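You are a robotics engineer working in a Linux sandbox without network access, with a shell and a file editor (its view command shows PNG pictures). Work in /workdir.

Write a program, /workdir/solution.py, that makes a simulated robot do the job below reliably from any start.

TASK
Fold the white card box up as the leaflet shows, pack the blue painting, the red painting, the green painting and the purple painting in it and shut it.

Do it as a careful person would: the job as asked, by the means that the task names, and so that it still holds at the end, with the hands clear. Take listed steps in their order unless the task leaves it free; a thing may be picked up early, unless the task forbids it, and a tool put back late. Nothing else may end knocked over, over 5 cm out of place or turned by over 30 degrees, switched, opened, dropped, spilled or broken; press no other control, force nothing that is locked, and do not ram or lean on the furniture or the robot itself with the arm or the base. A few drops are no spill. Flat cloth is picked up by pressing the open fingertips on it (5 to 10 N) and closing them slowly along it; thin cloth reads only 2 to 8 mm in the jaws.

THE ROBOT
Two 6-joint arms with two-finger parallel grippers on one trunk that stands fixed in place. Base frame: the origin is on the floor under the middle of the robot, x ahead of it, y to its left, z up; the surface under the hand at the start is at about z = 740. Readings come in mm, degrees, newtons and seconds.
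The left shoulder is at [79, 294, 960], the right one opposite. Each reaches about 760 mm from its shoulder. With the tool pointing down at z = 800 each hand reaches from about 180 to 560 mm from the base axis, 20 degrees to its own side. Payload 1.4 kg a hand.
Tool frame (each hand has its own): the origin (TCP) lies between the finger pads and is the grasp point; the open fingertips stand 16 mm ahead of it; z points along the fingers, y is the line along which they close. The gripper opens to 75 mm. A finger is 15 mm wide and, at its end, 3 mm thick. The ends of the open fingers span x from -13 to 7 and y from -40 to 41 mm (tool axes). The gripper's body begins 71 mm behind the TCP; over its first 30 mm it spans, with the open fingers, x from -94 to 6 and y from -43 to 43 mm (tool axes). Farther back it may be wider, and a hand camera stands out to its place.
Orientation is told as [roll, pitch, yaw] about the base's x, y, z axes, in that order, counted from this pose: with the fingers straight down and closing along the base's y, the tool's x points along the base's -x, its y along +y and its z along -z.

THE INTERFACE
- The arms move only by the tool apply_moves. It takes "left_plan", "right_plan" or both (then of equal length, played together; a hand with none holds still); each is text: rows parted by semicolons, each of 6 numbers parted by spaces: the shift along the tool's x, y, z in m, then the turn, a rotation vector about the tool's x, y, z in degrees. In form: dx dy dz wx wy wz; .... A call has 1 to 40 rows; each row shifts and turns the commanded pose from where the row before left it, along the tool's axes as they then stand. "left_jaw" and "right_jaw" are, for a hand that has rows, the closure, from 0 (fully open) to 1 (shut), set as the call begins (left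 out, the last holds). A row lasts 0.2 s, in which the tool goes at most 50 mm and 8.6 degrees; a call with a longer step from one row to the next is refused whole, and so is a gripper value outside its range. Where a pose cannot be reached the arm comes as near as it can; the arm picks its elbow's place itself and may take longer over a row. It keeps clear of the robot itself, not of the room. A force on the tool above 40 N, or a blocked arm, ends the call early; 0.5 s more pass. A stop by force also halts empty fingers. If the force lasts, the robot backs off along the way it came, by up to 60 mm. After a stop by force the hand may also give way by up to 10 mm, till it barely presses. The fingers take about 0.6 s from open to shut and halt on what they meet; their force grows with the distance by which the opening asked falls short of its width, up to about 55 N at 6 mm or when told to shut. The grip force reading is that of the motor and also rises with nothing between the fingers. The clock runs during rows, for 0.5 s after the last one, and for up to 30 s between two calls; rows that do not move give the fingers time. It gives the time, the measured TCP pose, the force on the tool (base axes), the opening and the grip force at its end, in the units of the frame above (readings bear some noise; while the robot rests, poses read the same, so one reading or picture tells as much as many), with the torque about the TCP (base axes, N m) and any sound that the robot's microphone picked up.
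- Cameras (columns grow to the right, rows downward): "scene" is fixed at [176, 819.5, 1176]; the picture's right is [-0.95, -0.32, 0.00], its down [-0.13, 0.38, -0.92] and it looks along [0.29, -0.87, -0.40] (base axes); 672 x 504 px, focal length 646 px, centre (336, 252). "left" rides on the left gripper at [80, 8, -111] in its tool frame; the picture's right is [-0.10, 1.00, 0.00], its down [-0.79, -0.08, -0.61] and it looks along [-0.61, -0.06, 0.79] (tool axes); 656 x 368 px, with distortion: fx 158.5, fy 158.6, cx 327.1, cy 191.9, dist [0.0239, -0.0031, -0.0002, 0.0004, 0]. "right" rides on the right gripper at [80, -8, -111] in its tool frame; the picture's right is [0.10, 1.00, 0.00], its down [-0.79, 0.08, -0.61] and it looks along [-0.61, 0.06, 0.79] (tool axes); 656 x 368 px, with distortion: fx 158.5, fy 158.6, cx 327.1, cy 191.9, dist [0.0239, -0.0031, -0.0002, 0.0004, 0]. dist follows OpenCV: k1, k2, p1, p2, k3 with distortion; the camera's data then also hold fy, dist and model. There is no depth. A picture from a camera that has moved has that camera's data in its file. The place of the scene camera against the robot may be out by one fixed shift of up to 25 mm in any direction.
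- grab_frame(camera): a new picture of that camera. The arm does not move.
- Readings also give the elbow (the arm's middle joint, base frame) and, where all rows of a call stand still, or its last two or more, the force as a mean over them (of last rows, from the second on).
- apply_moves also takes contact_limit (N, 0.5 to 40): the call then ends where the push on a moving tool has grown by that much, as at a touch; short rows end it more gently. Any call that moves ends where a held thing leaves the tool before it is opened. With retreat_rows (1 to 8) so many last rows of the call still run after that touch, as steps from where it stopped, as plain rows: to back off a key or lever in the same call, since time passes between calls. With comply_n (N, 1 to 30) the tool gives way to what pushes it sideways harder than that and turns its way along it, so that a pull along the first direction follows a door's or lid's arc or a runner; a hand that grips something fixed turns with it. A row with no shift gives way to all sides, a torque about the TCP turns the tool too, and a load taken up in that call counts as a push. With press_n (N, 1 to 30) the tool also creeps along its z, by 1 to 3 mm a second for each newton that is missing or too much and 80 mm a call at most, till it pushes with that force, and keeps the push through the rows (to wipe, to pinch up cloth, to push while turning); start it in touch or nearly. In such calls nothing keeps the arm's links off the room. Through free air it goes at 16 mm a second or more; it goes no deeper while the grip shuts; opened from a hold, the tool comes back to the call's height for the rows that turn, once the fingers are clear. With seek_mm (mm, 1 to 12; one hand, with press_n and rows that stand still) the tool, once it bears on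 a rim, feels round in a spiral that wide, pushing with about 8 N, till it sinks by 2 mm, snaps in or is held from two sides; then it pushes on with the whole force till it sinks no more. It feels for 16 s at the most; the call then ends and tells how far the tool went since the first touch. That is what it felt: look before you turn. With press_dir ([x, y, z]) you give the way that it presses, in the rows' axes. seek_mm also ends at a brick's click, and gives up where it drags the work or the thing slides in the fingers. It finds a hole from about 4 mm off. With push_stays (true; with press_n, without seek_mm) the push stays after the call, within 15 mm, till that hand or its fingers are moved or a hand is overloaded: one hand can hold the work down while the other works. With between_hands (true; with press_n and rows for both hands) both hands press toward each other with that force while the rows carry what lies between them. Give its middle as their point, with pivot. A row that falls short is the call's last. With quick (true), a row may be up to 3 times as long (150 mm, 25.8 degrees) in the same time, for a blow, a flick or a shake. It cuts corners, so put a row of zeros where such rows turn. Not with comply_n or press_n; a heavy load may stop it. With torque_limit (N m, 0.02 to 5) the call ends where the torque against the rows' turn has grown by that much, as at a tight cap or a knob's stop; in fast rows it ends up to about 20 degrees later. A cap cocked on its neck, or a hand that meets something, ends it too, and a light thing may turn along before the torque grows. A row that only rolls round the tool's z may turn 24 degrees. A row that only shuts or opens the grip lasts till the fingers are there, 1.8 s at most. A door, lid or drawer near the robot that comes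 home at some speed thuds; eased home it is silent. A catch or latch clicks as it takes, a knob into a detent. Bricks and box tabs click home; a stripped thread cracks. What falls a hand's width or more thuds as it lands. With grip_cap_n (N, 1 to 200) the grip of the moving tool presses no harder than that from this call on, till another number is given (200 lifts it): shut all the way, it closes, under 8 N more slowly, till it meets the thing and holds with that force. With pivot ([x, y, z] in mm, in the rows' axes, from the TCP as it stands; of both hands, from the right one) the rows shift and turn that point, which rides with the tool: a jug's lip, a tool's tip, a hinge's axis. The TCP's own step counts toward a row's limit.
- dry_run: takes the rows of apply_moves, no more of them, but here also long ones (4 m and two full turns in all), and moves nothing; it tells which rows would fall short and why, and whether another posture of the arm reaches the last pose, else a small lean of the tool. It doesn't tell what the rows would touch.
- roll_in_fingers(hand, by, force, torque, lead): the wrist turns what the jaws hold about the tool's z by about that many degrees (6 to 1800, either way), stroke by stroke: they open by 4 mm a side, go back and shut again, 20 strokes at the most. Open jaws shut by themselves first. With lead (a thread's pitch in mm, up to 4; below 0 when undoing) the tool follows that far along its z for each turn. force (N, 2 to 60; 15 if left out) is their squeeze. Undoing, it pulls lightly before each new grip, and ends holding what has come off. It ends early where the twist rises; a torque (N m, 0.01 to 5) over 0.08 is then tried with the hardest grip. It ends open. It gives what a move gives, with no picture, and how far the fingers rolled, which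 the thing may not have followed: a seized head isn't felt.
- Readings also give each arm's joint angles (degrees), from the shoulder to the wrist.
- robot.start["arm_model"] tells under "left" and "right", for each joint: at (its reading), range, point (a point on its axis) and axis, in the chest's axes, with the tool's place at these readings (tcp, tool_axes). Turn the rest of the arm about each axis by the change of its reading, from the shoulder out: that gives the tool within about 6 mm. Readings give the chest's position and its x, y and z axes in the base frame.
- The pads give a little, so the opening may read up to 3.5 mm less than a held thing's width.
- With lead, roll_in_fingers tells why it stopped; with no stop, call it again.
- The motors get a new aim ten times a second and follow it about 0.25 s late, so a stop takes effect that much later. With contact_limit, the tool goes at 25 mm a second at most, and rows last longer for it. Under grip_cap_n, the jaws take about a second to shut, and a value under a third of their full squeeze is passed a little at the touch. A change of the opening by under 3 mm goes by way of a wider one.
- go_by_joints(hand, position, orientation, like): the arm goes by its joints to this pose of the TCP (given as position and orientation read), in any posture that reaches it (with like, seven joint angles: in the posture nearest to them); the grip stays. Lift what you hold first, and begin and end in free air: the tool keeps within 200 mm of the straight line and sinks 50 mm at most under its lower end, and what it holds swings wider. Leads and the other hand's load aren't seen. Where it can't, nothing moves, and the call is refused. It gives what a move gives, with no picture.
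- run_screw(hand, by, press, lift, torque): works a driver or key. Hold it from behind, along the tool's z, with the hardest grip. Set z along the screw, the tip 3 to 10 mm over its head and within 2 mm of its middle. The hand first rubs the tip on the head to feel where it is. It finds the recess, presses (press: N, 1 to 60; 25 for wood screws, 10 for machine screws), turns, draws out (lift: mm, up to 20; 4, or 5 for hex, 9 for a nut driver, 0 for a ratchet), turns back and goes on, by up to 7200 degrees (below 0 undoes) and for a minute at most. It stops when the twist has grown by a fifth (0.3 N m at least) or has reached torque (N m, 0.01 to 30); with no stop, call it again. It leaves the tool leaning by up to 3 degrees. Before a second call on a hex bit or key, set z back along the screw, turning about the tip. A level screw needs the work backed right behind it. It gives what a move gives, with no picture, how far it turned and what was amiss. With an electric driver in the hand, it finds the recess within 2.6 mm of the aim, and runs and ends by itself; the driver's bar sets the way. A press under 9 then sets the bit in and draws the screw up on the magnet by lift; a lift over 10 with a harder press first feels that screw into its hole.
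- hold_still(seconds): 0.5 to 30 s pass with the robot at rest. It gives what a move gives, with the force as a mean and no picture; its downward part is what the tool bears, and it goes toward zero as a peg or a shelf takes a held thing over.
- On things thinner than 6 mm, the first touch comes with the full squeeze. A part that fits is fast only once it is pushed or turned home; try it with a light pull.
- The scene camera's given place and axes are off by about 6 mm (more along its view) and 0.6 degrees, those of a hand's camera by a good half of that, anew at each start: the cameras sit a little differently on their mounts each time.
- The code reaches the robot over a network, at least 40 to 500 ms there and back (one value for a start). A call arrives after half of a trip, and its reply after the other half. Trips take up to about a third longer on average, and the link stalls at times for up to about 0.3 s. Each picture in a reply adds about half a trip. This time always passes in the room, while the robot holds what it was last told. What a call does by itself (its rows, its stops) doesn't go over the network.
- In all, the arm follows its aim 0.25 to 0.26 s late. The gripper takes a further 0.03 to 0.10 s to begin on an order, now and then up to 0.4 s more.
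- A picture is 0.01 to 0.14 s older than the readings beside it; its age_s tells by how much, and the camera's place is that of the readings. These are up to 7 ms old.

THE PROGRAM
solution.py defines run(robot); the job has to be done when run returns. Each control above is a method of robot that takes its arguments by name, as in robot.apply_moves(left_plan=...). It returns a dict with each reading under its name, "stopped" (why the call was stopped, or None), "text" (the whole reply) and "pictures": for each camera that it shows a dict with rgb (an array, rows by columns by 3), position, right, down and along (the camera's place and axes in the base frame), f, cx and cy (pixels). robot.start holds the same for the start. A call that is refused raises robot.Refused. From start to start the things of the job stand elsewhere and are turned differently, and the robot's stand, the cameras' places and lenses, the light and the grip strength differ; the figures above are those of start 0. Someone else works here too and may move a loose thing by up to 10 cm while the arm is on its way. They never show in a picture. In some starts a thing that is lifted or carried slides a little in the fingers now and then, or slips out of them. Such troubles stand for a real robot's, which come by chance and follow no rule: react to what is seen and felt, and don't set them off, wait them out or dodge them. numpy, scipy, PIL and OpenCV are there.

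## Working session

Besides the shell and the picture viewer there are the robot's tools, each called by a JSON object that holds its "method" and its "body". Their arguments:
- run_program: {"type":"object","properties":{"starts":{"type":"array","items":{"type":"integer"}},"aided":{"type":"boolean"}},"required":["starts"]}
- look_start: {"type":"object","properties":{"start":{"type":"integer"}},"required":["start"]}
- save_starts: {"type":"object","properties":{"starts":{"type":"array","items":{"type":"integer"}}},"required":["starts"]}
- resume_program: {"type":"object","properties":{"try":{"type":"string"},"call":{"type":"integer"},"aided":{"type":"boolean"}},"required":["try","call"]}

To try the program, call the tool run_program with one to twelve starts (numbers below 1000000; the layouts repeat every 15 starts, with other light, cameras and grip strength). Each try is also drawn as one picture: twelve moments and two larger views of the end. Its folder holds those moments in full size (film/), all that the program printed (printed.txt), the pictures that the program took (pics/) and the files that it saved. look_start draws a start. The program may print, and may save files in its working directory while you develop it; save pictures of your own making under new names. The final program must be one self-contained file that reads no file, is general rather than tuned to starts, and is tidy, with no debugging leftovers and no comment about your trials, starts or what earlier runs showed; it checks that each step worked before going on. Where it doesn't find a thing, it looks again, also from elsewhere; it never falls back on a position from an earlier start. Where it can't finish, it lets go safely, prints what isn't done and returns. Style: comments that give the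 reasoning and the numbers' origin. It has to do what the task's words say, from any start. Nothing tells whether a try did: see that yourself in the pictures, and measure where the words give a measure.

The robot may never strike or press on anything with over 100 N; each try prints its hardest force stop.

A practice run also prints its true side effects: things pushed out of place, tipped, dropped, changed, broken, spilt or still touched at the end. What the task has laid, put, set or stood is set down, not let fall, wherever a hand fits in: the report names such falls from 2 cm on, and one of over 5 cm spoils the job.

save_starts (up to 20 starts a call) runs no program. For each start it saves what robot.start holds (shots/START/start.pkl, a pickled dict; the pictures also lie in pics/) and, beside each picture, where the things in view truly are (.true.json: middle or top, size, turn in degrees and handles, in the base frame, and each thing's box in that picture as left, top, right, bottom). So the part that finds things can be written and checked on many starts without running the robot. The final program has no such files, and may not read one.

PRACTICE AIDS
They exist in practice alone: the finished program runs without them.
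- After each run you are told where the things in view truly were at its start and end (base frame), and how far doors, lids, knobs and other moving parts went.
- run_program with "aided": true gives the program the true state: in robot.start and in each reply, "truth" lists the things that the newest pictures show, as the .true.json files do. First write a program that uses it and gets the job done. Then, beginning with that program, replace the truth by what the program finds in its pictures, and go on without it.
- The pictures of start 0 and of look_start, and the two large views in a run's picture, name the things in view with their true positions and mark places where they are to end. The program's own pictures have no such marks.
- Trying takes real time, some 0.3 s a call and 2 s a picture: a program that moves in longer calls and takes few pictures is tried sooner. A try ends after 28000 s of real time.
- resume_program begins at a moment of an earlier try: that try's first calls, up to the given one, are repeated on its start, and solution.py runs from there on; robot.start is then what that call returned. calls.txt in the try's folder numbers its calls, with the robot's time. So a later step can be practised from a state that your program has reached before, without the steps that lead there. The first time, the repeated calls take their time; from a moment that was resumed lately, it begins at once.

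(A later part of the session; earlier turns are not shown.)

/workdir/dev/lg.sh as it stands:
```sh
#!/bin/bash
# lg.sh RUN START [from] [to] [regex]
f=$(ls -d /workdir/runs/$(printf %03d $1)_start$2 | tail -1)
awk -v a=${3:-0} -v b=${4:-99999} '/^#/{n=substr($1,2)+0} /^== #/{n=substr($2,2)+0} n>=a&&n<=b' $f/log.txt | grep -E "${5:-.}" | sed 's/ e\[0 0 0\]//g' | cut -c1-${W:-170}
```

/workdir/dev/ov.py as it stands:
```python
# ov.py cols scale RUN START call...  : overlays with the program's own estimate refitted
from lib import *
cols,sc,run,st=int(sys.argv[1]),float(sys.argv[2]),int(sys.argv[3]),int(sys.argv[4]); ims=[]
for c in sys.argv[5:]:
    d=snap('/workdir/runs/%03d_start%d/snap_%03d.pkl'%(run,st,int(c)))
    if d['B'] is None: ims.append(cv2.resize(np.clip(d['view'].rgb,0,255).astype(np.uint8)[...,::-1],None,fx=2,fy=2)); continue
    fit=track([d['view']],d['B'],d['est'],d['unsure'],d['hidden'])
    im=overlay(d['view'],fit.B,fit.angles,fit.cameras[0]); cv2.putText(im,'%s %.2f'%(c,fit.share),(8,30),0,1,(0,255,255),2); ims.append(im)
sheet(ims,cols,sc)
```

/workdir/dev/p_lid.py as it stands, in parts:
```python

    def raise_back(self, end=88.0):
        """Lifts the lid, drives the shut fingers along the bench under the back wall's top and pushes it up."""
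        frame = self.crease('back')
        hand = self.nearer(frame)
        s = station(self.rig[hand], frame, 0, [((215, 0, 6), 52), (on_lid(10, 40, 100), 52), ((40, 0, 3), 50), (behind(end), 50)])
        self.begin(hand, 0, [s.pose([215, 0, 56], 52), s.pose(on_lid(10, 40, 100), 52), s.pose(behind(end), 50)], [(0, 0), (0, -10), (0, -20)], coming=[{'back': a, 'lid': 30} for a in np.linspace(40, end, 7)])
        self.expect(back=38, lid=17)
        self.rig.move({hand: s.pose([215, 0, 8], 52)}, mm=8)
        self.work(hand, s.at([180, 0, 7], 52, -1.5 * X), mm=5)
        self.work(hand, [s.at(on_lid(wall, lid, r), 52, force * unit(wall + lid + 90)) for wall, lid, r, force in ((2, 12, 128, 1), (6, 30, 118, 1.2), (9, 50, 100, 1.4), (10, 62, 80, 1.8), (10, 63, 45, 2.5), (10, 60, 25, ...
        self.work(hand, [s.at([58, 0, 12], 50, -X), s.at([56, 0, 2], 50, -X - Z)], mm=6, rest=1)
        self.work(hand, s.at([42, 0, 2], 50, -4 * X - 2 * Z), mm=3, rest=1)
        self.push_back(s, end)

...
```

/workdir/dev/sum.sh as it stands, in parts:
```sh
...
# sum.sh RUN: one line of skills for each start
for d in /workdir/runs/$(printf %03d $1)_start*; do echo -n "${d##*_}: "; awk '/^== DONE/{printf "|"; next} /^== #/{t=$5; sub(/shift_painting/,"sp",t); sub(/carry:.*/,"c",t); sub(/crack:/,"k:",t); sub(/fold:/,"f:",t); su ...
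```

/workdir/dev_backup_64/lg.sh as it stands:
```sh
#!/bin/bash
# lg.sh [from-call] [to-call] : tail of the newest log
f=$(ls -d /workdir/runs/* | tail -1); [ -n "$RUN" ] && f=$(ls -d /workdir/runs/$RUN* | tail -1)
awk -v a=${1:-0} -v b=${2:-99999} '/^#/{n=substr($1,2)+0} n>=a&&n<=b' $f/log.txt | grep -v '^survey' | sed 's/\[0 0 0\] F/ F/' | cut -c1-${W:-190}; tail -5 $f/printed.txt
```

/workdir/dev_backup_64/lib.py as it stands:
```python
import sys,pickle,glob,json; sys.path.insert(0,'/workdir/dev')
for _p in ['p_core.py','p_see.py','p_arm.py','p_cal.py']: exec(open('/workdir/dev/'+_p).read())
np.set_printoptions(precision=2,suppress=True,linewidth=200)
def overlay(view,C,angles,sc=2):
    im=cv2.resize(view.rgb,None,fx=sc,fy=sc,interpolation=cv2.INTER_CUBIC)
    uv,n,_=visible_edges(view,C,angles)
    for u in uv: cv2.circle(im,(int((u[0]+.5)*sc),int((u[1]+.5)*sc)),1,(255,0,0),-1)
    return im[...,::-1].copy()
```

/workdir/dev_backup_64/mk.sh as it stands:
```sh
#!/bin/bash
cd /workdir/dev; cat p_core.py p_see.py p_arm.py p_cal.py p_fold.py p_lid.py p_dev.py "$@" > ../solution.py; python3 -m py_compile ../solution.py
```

```bash
cd /workdir/dev; for s in 8 11 4 5 10 12 14; do echo "--- $s"; n=$(grep 'DONE raise_wings' ../runs/070_start$s/log.txt | sed 's/.*#//'); W=150 ./lg.sh 70 $s $n 999 'wing[RL]=' | grep -v LOOK | grep -v ' shut ' | head -12; done; n=$(grep 'DONE pack' ../runs/070_start11/log.txt | sed 's/.*#//');  W=190 ./lg.sh 70 11 $((n-68)) $((n+12)) | sed 's/shift_painti//'
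```

```text
--- 8
#519 carry:420,0, r[92 2 17] e[0 1 -2] F[2 1 1] w2 back=36 lid=28 wingR=85 box(434 -180 745 y18 t2)
--- 11
#542 carry:420,0, r[93 0 17] e[2 1 -2] F[-1 0 0] w2 back=36 lid=28 wingR=85 box(432 -174 745 y18 t2)
#594 shift_painti l[-150 1 31] e[0 -2 1] F[-1 -2 -1] w46 wingL=95 green(423 151 779 y-180 t1)
--- 4
--- 5
#603 carry:420,0, r[91 0 18] e[-1 1 -1] F[-2 0 0] w2 wingR=89 back=35 lid=26 box(434 -178 747 y18 t3)
#627 shift_painti l[-33 0 57] e[0 -2 -4] F[-1 -3 0] w61 wingL=93
--- 10
#566 shift_painti l[-90 -11 202] e[2 -2 0] F[-1 -3 0] w75 r[100 -28 201] e[1 1 -1] F[0 1 1] w75 wingR=95
--- 12
--- 14
#549 PAINT blue 0.83 [488 421 740] 14 err [8. -2.] 1
#550  l[-425 65 22] e[1 2 -1] F[1 -2 0] w72 
#551  l[-426 65 19] e[0 1 -4] F[-1 4 0] w72 
#552  l[-426 60 19] e[0 -4 -3] F[-1 3 -2] w72 
#553  l[-428 68 25] e[-2 5 3] F[0 0 -1] w72 
#554  l[-425 62 25] e[0 -2 2] F[1 -2 1] w72 
#555  l[-426 65 6] e[-1 2 3] F[1 0 2] w72 
#556  l[-425 63 2] e[0 -1 -1] F[0 -5 2] w47 
#557  l[-427 68 35] e[-2 5 5] F[0 -1 -2] w46 blue(485 425 782 y14 t1)
#558  l[-151 1 28] e[1 -1 -2] F[0 3 -1] w46 blue(418 150 776 y-1 t0)
#559  l[-148 1 56] e[2 -1 0] F[0 0 -2] w46 blue(418 147 804 y-1 t0)
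#560  l[-34 -1 56] e[-1 -3 0] F[-1 -3 0] w46 blue(416 33 805 y-1 t0)
#561  l[-34 -1 3] e[-1 -3 -3] F[0 0 4] w46 blue(415 33 751 y-1 t1)
#562  l[-34 -3 5] e[0 -5 -1] F[0 0 0] w60 box(418 2 741 y-89 t0)
#563  l[-32 -1 61] e[0 -3 0] F[1 -1 0] w60 
#564 PAINT blue 0.87 [420 32 743] 0 err [4.2 -2.6] 0
#566 LOOK 170 0.65 d1.2 1.0s move 4.4 err [2.8 -3.4] -0.9 wingR?=99(85)
== #566 t1116 cpu72 ng:red
#567  r[361 23 60] e[0 4 1] F[0 0 1] w72 l[-383 -124 183] e[-2 6 3] F[-1 1 0] w60 
#568 PAINT red 0.70 [444 -362 740] 0 err [2. -4.] 0
#569  r[360 25 24] e[0 3 1] F[0 0 0] w72 
#570  r[360 24 24] e[1 2 2] F[0 1 0] w72 
#571  r[360 22 22] e[1 0 0] F[1 1 0] w72 
#572  r[360 20 1] e[-1 -2 -2] F[0 -1 1] w72 
#573  r[359 20 1] e[-1 -3 -2] F[0 -1 2] w46 
#574  r[360 24 28] e[-1 2 -1] F[1 -2 -1] w46 red(446 -358 776 y0 t0)
#575  r[147 9 34] e[-5 6 4] F[-1 1 -1] w46 red(429 -145 782 y0 t1)
#576  r[147 5 58] e[-3 3 2] F[1 0 -1] w46 red(425 -146 806 y0 t1)
#577  r[31 3 60] e[-2 1 4] F[2 -3 -1] w46 red(422 -30 809 y0 t1)
#578  r[35 1 3] e[2 0 -3] F[1 -2 1] w46 red(420 -33 751 y0 t1)
#579  r[32 3 9] e[-1 1 3] F[0 -1 -1] w60 
#580  r[31 4 64] e[-1 3 3] F[0 1 -1] w60 
#581 PAINT red 0.75 [422 -37 743] -2 err [1.9 -2.4] -2
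#583 LOOK 163 0.75 d1.2 0.1s move 2.6 err [3.2 -2.7] -0.3 wingR?=99(84)
== #583 t1145 cpu73 ng:green
#584  l[-364 -94 59] e[-2 0 0] F[0 0 0] w72 r[378 -125 179] e[0 5 -1] F[0 2 0] w60 
#585 PAINT green 0.74 [332 361 740] 0 err [6. -2.] -1
#586  l[-364 -93 24] e[-2 0 1] F[0 0 1] w72 
#587  l[-363 -94 22] e[-1 -1 -1] F[0 0 1] w72 
#588  l[-363 -91 23] e[-1 2 0] F[0 -2 1] w72 
#589  l[-363 -90 24] e[-1 3 1] F[0 1 -1] w72 
#590  l[-362 -95 23] e[1 -3 1] F[0 0 0] w72 
#591  l[-362 -96 2] e[0 -3 -1] F[-1 -1 0] w72 
#592  l[-363 -96 0] e[-1 -4 -3] F[0 1 1] w46 
#593  l[-363 -90 32] e[-1 3 3] F[0 1 -1] w46 green(332 364 780 y-180 t1)
#594  l[-150 1 31] e[0 -2 1] F[-1 -2 -1] w46 wingL=95 green(423 151 779 y-180 t1)
#595  l[-148 3 60] e[2 2 4] F[0 0 0] w46 green(426 149 808 y-179 t1)
#596  l[-33 0 56] e[0 -2 0] F[-3 -4 1] w46 green(423 35 805 y-180 t0)
#597  l[-34 -2 18] e[-1 -4 -4] F[0 0 2] w46 green(419 36 767 y-179 t0)
#598  l[-31 2 26] e[3 0 5] F[1 0 0] w60 
#599  l[-31 1 79] e[2 0 2] F[0 1 -1] w60 
#600 PAINT green 0.70 [424 32 759] 0 err [5.4 -3.7] -1
#602 LOOK 190 0.67 d1.2 1.0s move 2.3 err [4. -4.1] -0.6 wingR?=99(84)
== #602 t1174 cpu75 ng:purple
#603  r[359 -93 57] e[1 0 -1] F[0 0 0] w72 l[-383 -131 184] e[-2 6 4] F[0 1 0] w60 
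#604 PAINT purple 0.81 [327 -360 740] 0 err [-1. -2.] -1
#605  r[358 -93 22] e[0 -1 -1] F[0 2 -1] w72 
#606  r[358 -93 3] e[0 -1 0] F[-1 0 1] w72 
#607  r[357 -96 1] e[-1 -3 -2] F[0 1 0] w46 
#608  r[358 -86 33] e[0 7 3] F[1 0 -1] w46 purple(339 -358 780 y0 t1)
#609  r[149 7 36] e[-1 5 6] F[1 -2 0] w46 purple(431 -150 784 y0 t1)
#610  r[149 6 59] e[-1 4 3] F[0 -1 -1] w46 purple(430 -149 807 y-1 t1)
#611  r[32 4 60] e[-1 2 3] F[3 -4 0] w46 purple(428 -32 809 y-1 t1)
#612  r[35 0 19] e[2 -2 -4] F[3 -3 2] w46 purple(424 -35 767 y-1 t0)
#613  r[32 3 23] e[-2 1 2] F[0 0 0] w60 back=35
#614  r[31 3 80] e[-2 1 3] F[1 -1 -1] w60 
#615 PAINT purple 0.80 [427 -38 759] 0 err [2.7 -3.1] 1
#617 LOOK 174 0.78 d1.2 0.9s move 1.1 err [4. -3.3] -0.5 wingR?=99(84)
== DONE pack #617
== #617 t1201 cpu77 carry:400,-40,0
#618 carry:400,-4 r[95 3 70] e[2 -1 -2] F[-1 0 0] w36 l[-383 -133 183] e[-2 4 3] F[0 1 0] w60 
#620 LOOK 239 0.75 d1.0 1.1s move 3.5 err [0.9 -4.4] -0.6 wingR=98(84)
#621 carry:400,-4 r[95 7 21] e[3 -2 0] F[0 -1 1] w36 
#622 carry:400,-4 r[96 7 20] e[3 -2 -2] F[0 -1 1] w2 box(420 -3 744 y-91 t2) red(421 -38 753 y-1 t2) green(421 32 770 y180 t2)
#623 carry:400,-4 r[31 80 28] e[-2 4 0] F[3 -4 -1] w2 box(407 -42 752 y0 t1) blue(373 -43 763 y88 t1) red(441 -41 761 y90 t1) green(371 -40 779 y-90 t1) purple(442 -36 777 y89 t1)
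#624 carry:400,-4 r[89 7 22] e[1 1 -1] F[-1 0 0] w30 back=34 lid=27 box(407 -41 741 y-1 t0) blue(373 -43 751 y88 t0) red(441 -41 751 y89 t0) green(371 -41 767 y-90 t0) purple(442 -37 767 y89
#625 carry:400,-4 r[92 -12 70] e[3 1 2] F[0 0 -1] w30 
#627 LOOK 285 0.74 d0.9 1.1s move 7.1 err [1.9 -2.7] 0.2 wingR?=98(84)
== #627 t1224 cpu79 shut
#628 shut l[-2 289 87] e[-2 2 -1] F[0 0 2] w55 r[0 -99 82] e[0 0 1] F[2 1 0] w0 
```

```bash
cd /workdir/dev; W=190 ./lg.sh 70 11 518 548 | sed 's/raise_back//; s/carry:420,0,//; s/ top?*=[0-9]*([0-9]*)//; s/ inner?*=[0-9]*([0-9]*)//'; for s in 4 10 12 14; do grep -A8 '== .*carry:420,0' ../runs/070_start$s/log.txt | grep -E 'lid=|back=' | cut -c1-150; done; python3 ov.py 2 1 70 11 539 540
```

```text
#518  l[-3 288 57] e[-4 4 1] F[0 0 1] w0 r[3 -21 68] e[3 -1 2] F[-1 1 1] w0 
#520 LOOK 362 0.75 d0.8 1.4s move 3.7 err [0.6 -1.6] -0.2
#521  r[0 -24 11] e[2 -1 2] F[0 -1 1] w0 
#522  r[2 -25 5] e[3 -2 -1] F[2 1 21] w0 
#523  l[-2 283 10] e[0 2 2] F[0 1 2] w0 
#524  l[-2 247 10] e[0 1 3] F[0 1 1] w0 flap=52
#525  l[-6 121 33] e[-4 3 2] F[0 5 2] w0 back=12 lid=58
#526  l[-4 125 1] e[-2 3 -1] F[0 1 1] w0 back=7 lid=50
#527  l[-2 109 1] e[-1 1 -1] F[-1 5 2] w0 back=9 lid=57
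#528  l[-3 107 10] e[0 1 3] F[0 4 -4] w0 back=22 lid=43
#529  l[-3 104 17] e[-1 1 0] F[0 4 -4] w0 back=32 lid=33
#530  l[-2 95 28] e[0 -3 3] F[1 1 -4] w0 back=51 lid=29
#531  l[-3 86 35] e[-1 1 -1] F[0 3 -2] w0 back=67
#532  l[-6 72 42] e[-4 -2 2] F[-1 4 0] w0 back=87
#533  l[-5 215 94] e[-1 -1 5] F[0 -1 -1] w0 back=39 flap=47
#534  r[1 -23 26] e[2 0 0] F[1 0 0] w0 
#535  r[0 -23 77] e[2 0 1] F[0 1 -1] w0 
#537 LOOK 254 0.82 d0.8 2.6s move 2.2 err [-0.2 -2.3] -0.1 back=38(39) lid=29(29)
== DONE crease_back #537
== #537 t1059 cpu67 -90
#538  r[97 0 69] e[3 2 0] F[0 0 1] w36 l[44 571 186] e[5 -1 6] F[0 0 -1] w0 
#540 LOOK 227 0.70 d1.1 1.3s move 2.3 err [1.6 -1.6] 0.0
#541  r[96 1 23] e[4 1 3] F[1 0 0] w36 
#542  r[93 0 17] e[2 1 -2] F[-1 0 0] w2 back=36 lid=28 wingR=85 box(432 -174 745 y18 t2)
#543  r[15 80 23] e[0 -1 -2] F[-1 0 0] w2 box(417 0 750 y-90 t2)
#544  r[92 2 21] e[0 2 0] F[0 0 0] w30 heelL=90 box(417 0 741 y-90 t0)
#545  r[94 3 71] e[-1 4 1] F[0 2 0] w30 
#547 LOOK 305 0.76 d1.0 1.4s move 3.9 err [2.8 -3.6] -0.6 wingR?=99(85)
== #547 t1086 cpu71 shift_painting:blue
#548 shift_painti l[-423 64 60] e[0 4 1] F[0 -1 0] w72 r[378 -123 180] e[0 2 0] F[0 1 0] w30 
#632 carry:420,0, r[93 -1 18] e[3 -3 -3] F[0 0 0] w30 back=34 box(423 -6 741 y-91 t0)
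#523 carry:420,0, r[94 -1 72] e[1 1 2] F[1 -1 0] w36 l[42 579 181] e[-3 1 1] F[0 0 0] w0 back=37
#527 carry:420,0, r[91 0 19] e[-2 1 -1] F[-3 -2 -1] w3 back=36 box(439 -189 746 y18 t3)
#551 carry:420,0, r[96 0 73] e[3 1 3] F[-1 -1 0] w36 l[27 581 180] e[-1 2 0] F[0 0 0] w0 back=32
#557 carry:420,0, r[92 2 22] e[1 1 1] F[0 -2 1] w30 back=30 box(430 -3 741 y-90 t0)
#570 carry:420,0, r[95 0 72] e[1 2 2] F[0 0 1] w36 l[23 579 183] e[4 -1 3] F[0 0 -1] w0 back=33
#576 carry:420,0, r[91 4 19] e[2 0 -2] F[0 -1 1] w30 back=31 box(416 -3 741 y-90 t0)
```

View /tmp/a.png

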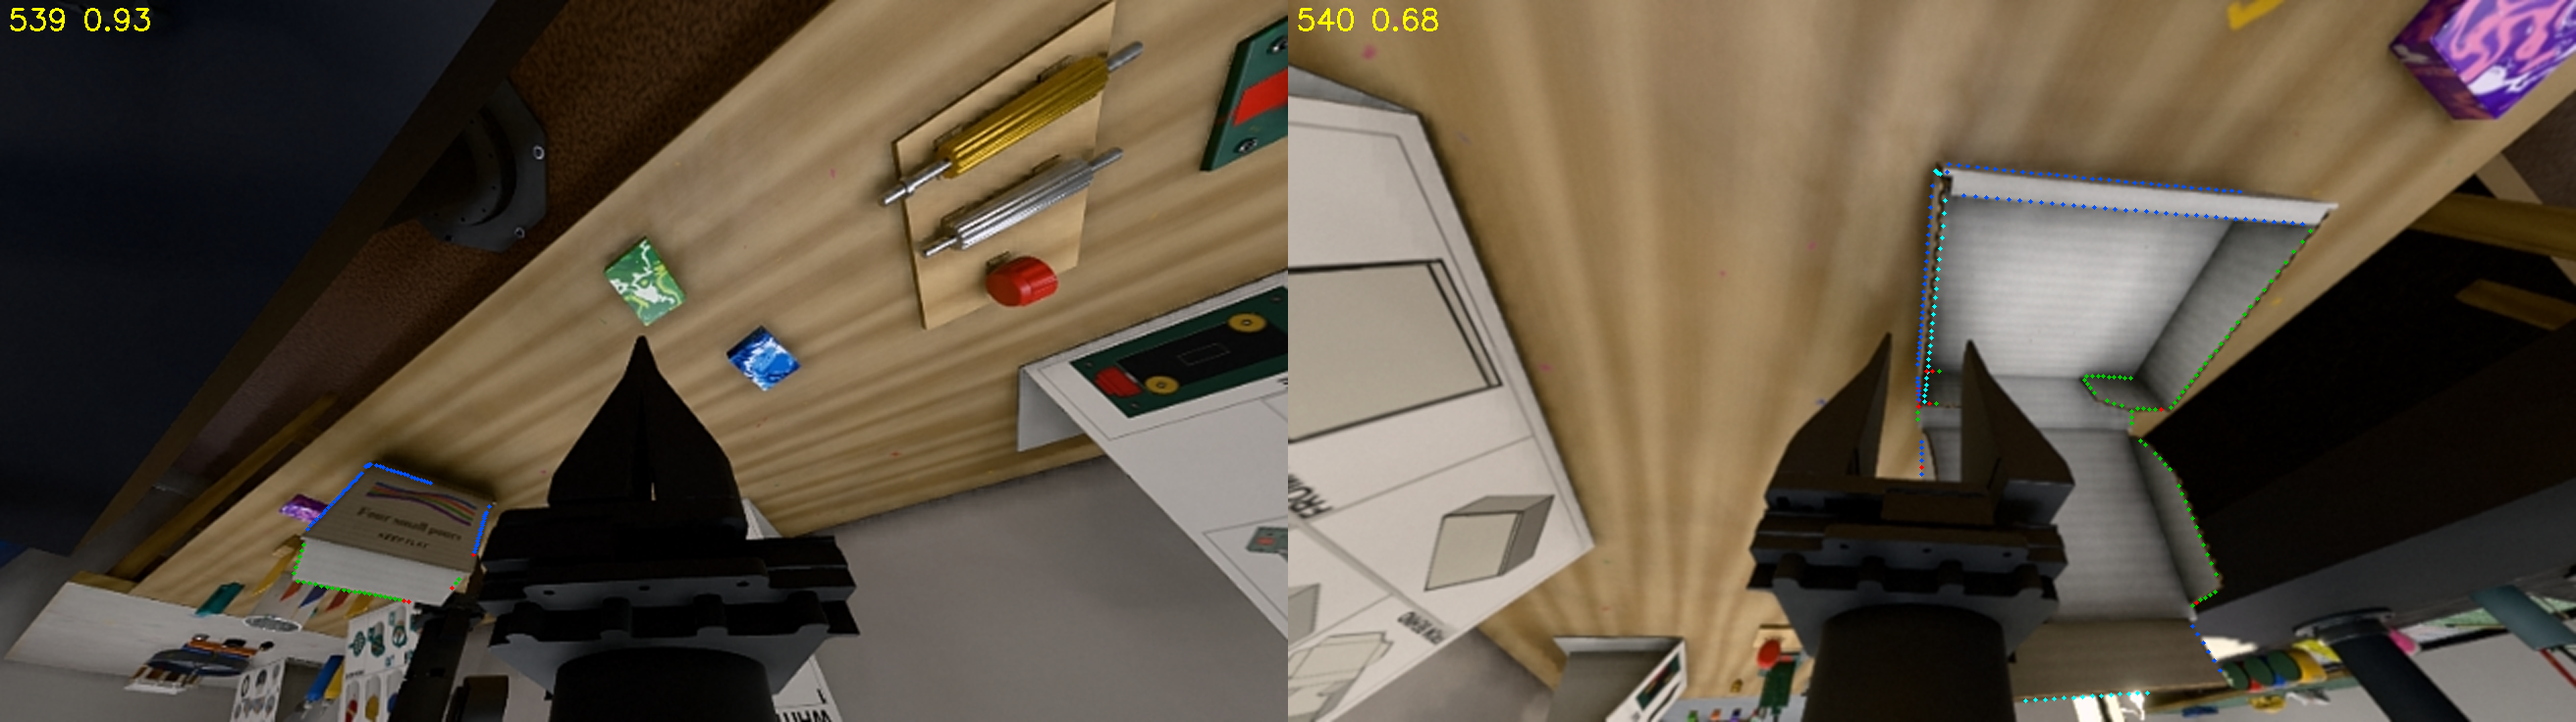

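```bash
cd /workdir/dev; wc -l p_*.py; cat mk.sh; ls
```

```text
   325 p_arm.py
    81 p_cal.py
   137 p_core.py
   134 p_dev.py
    49 p_devmove.py
   497 p_fold.py
   164 p_job.py
   109 p_lid.py
    41 p_paint.py
    44 p_script.py
   409 p_see.py
  1990 total
#!/bin/bash
# mk.sh [python lines]: dev build; mk.sh final: plain build
cd /workdir/dev; cat p_core.py p_see.py p_paint.py p_arm.py p_cal.py p_fold.py p_lid.py p_job.py > ../solution.py
if [ "$1" != final ]; then cat p_dev.py >> ../solution.py; for l in "$@"; do echo "$l" >> ../solution.py; done; fi; python3 -m py_compile ../solution.py
e1.py
e10.py
e11.py
e12.py
e13.py
e14.py
e15.py
e16.py
e17.py
e18.py
e19.py
e2.py
e20.py
e21.py
e22.py
e23.py
e24.py
e25.py
e26.py
e27.py
e28.py
e29.py
e3.py
e30.py
e31.py
e32.py
e33.py
e34.py
e35.py
e4.py
e5.py
e6.py
e7.py
e8.py
e9.py
fit2.py
fit_outline.py
fitcol.py
folds.py
kin.py
lg.sh
lib.py
mk.sh
mock.py
old_see.py
opt.py
ortho.py
ov.py
p_arm.py
p_cal.py
p_core.py
p_dev.py
p_devmove.py
p_fold.py
p_job.py
p_lid.py
p_paint.py
p_script.py
p_see.py
sheet.py
snaps.py
spheres.npy
sub.py
sum.sh
t_col.py
t_dbg.py
t_fit.py
t_p.py
t_paint.py
t_shows.py
t_track.py
```

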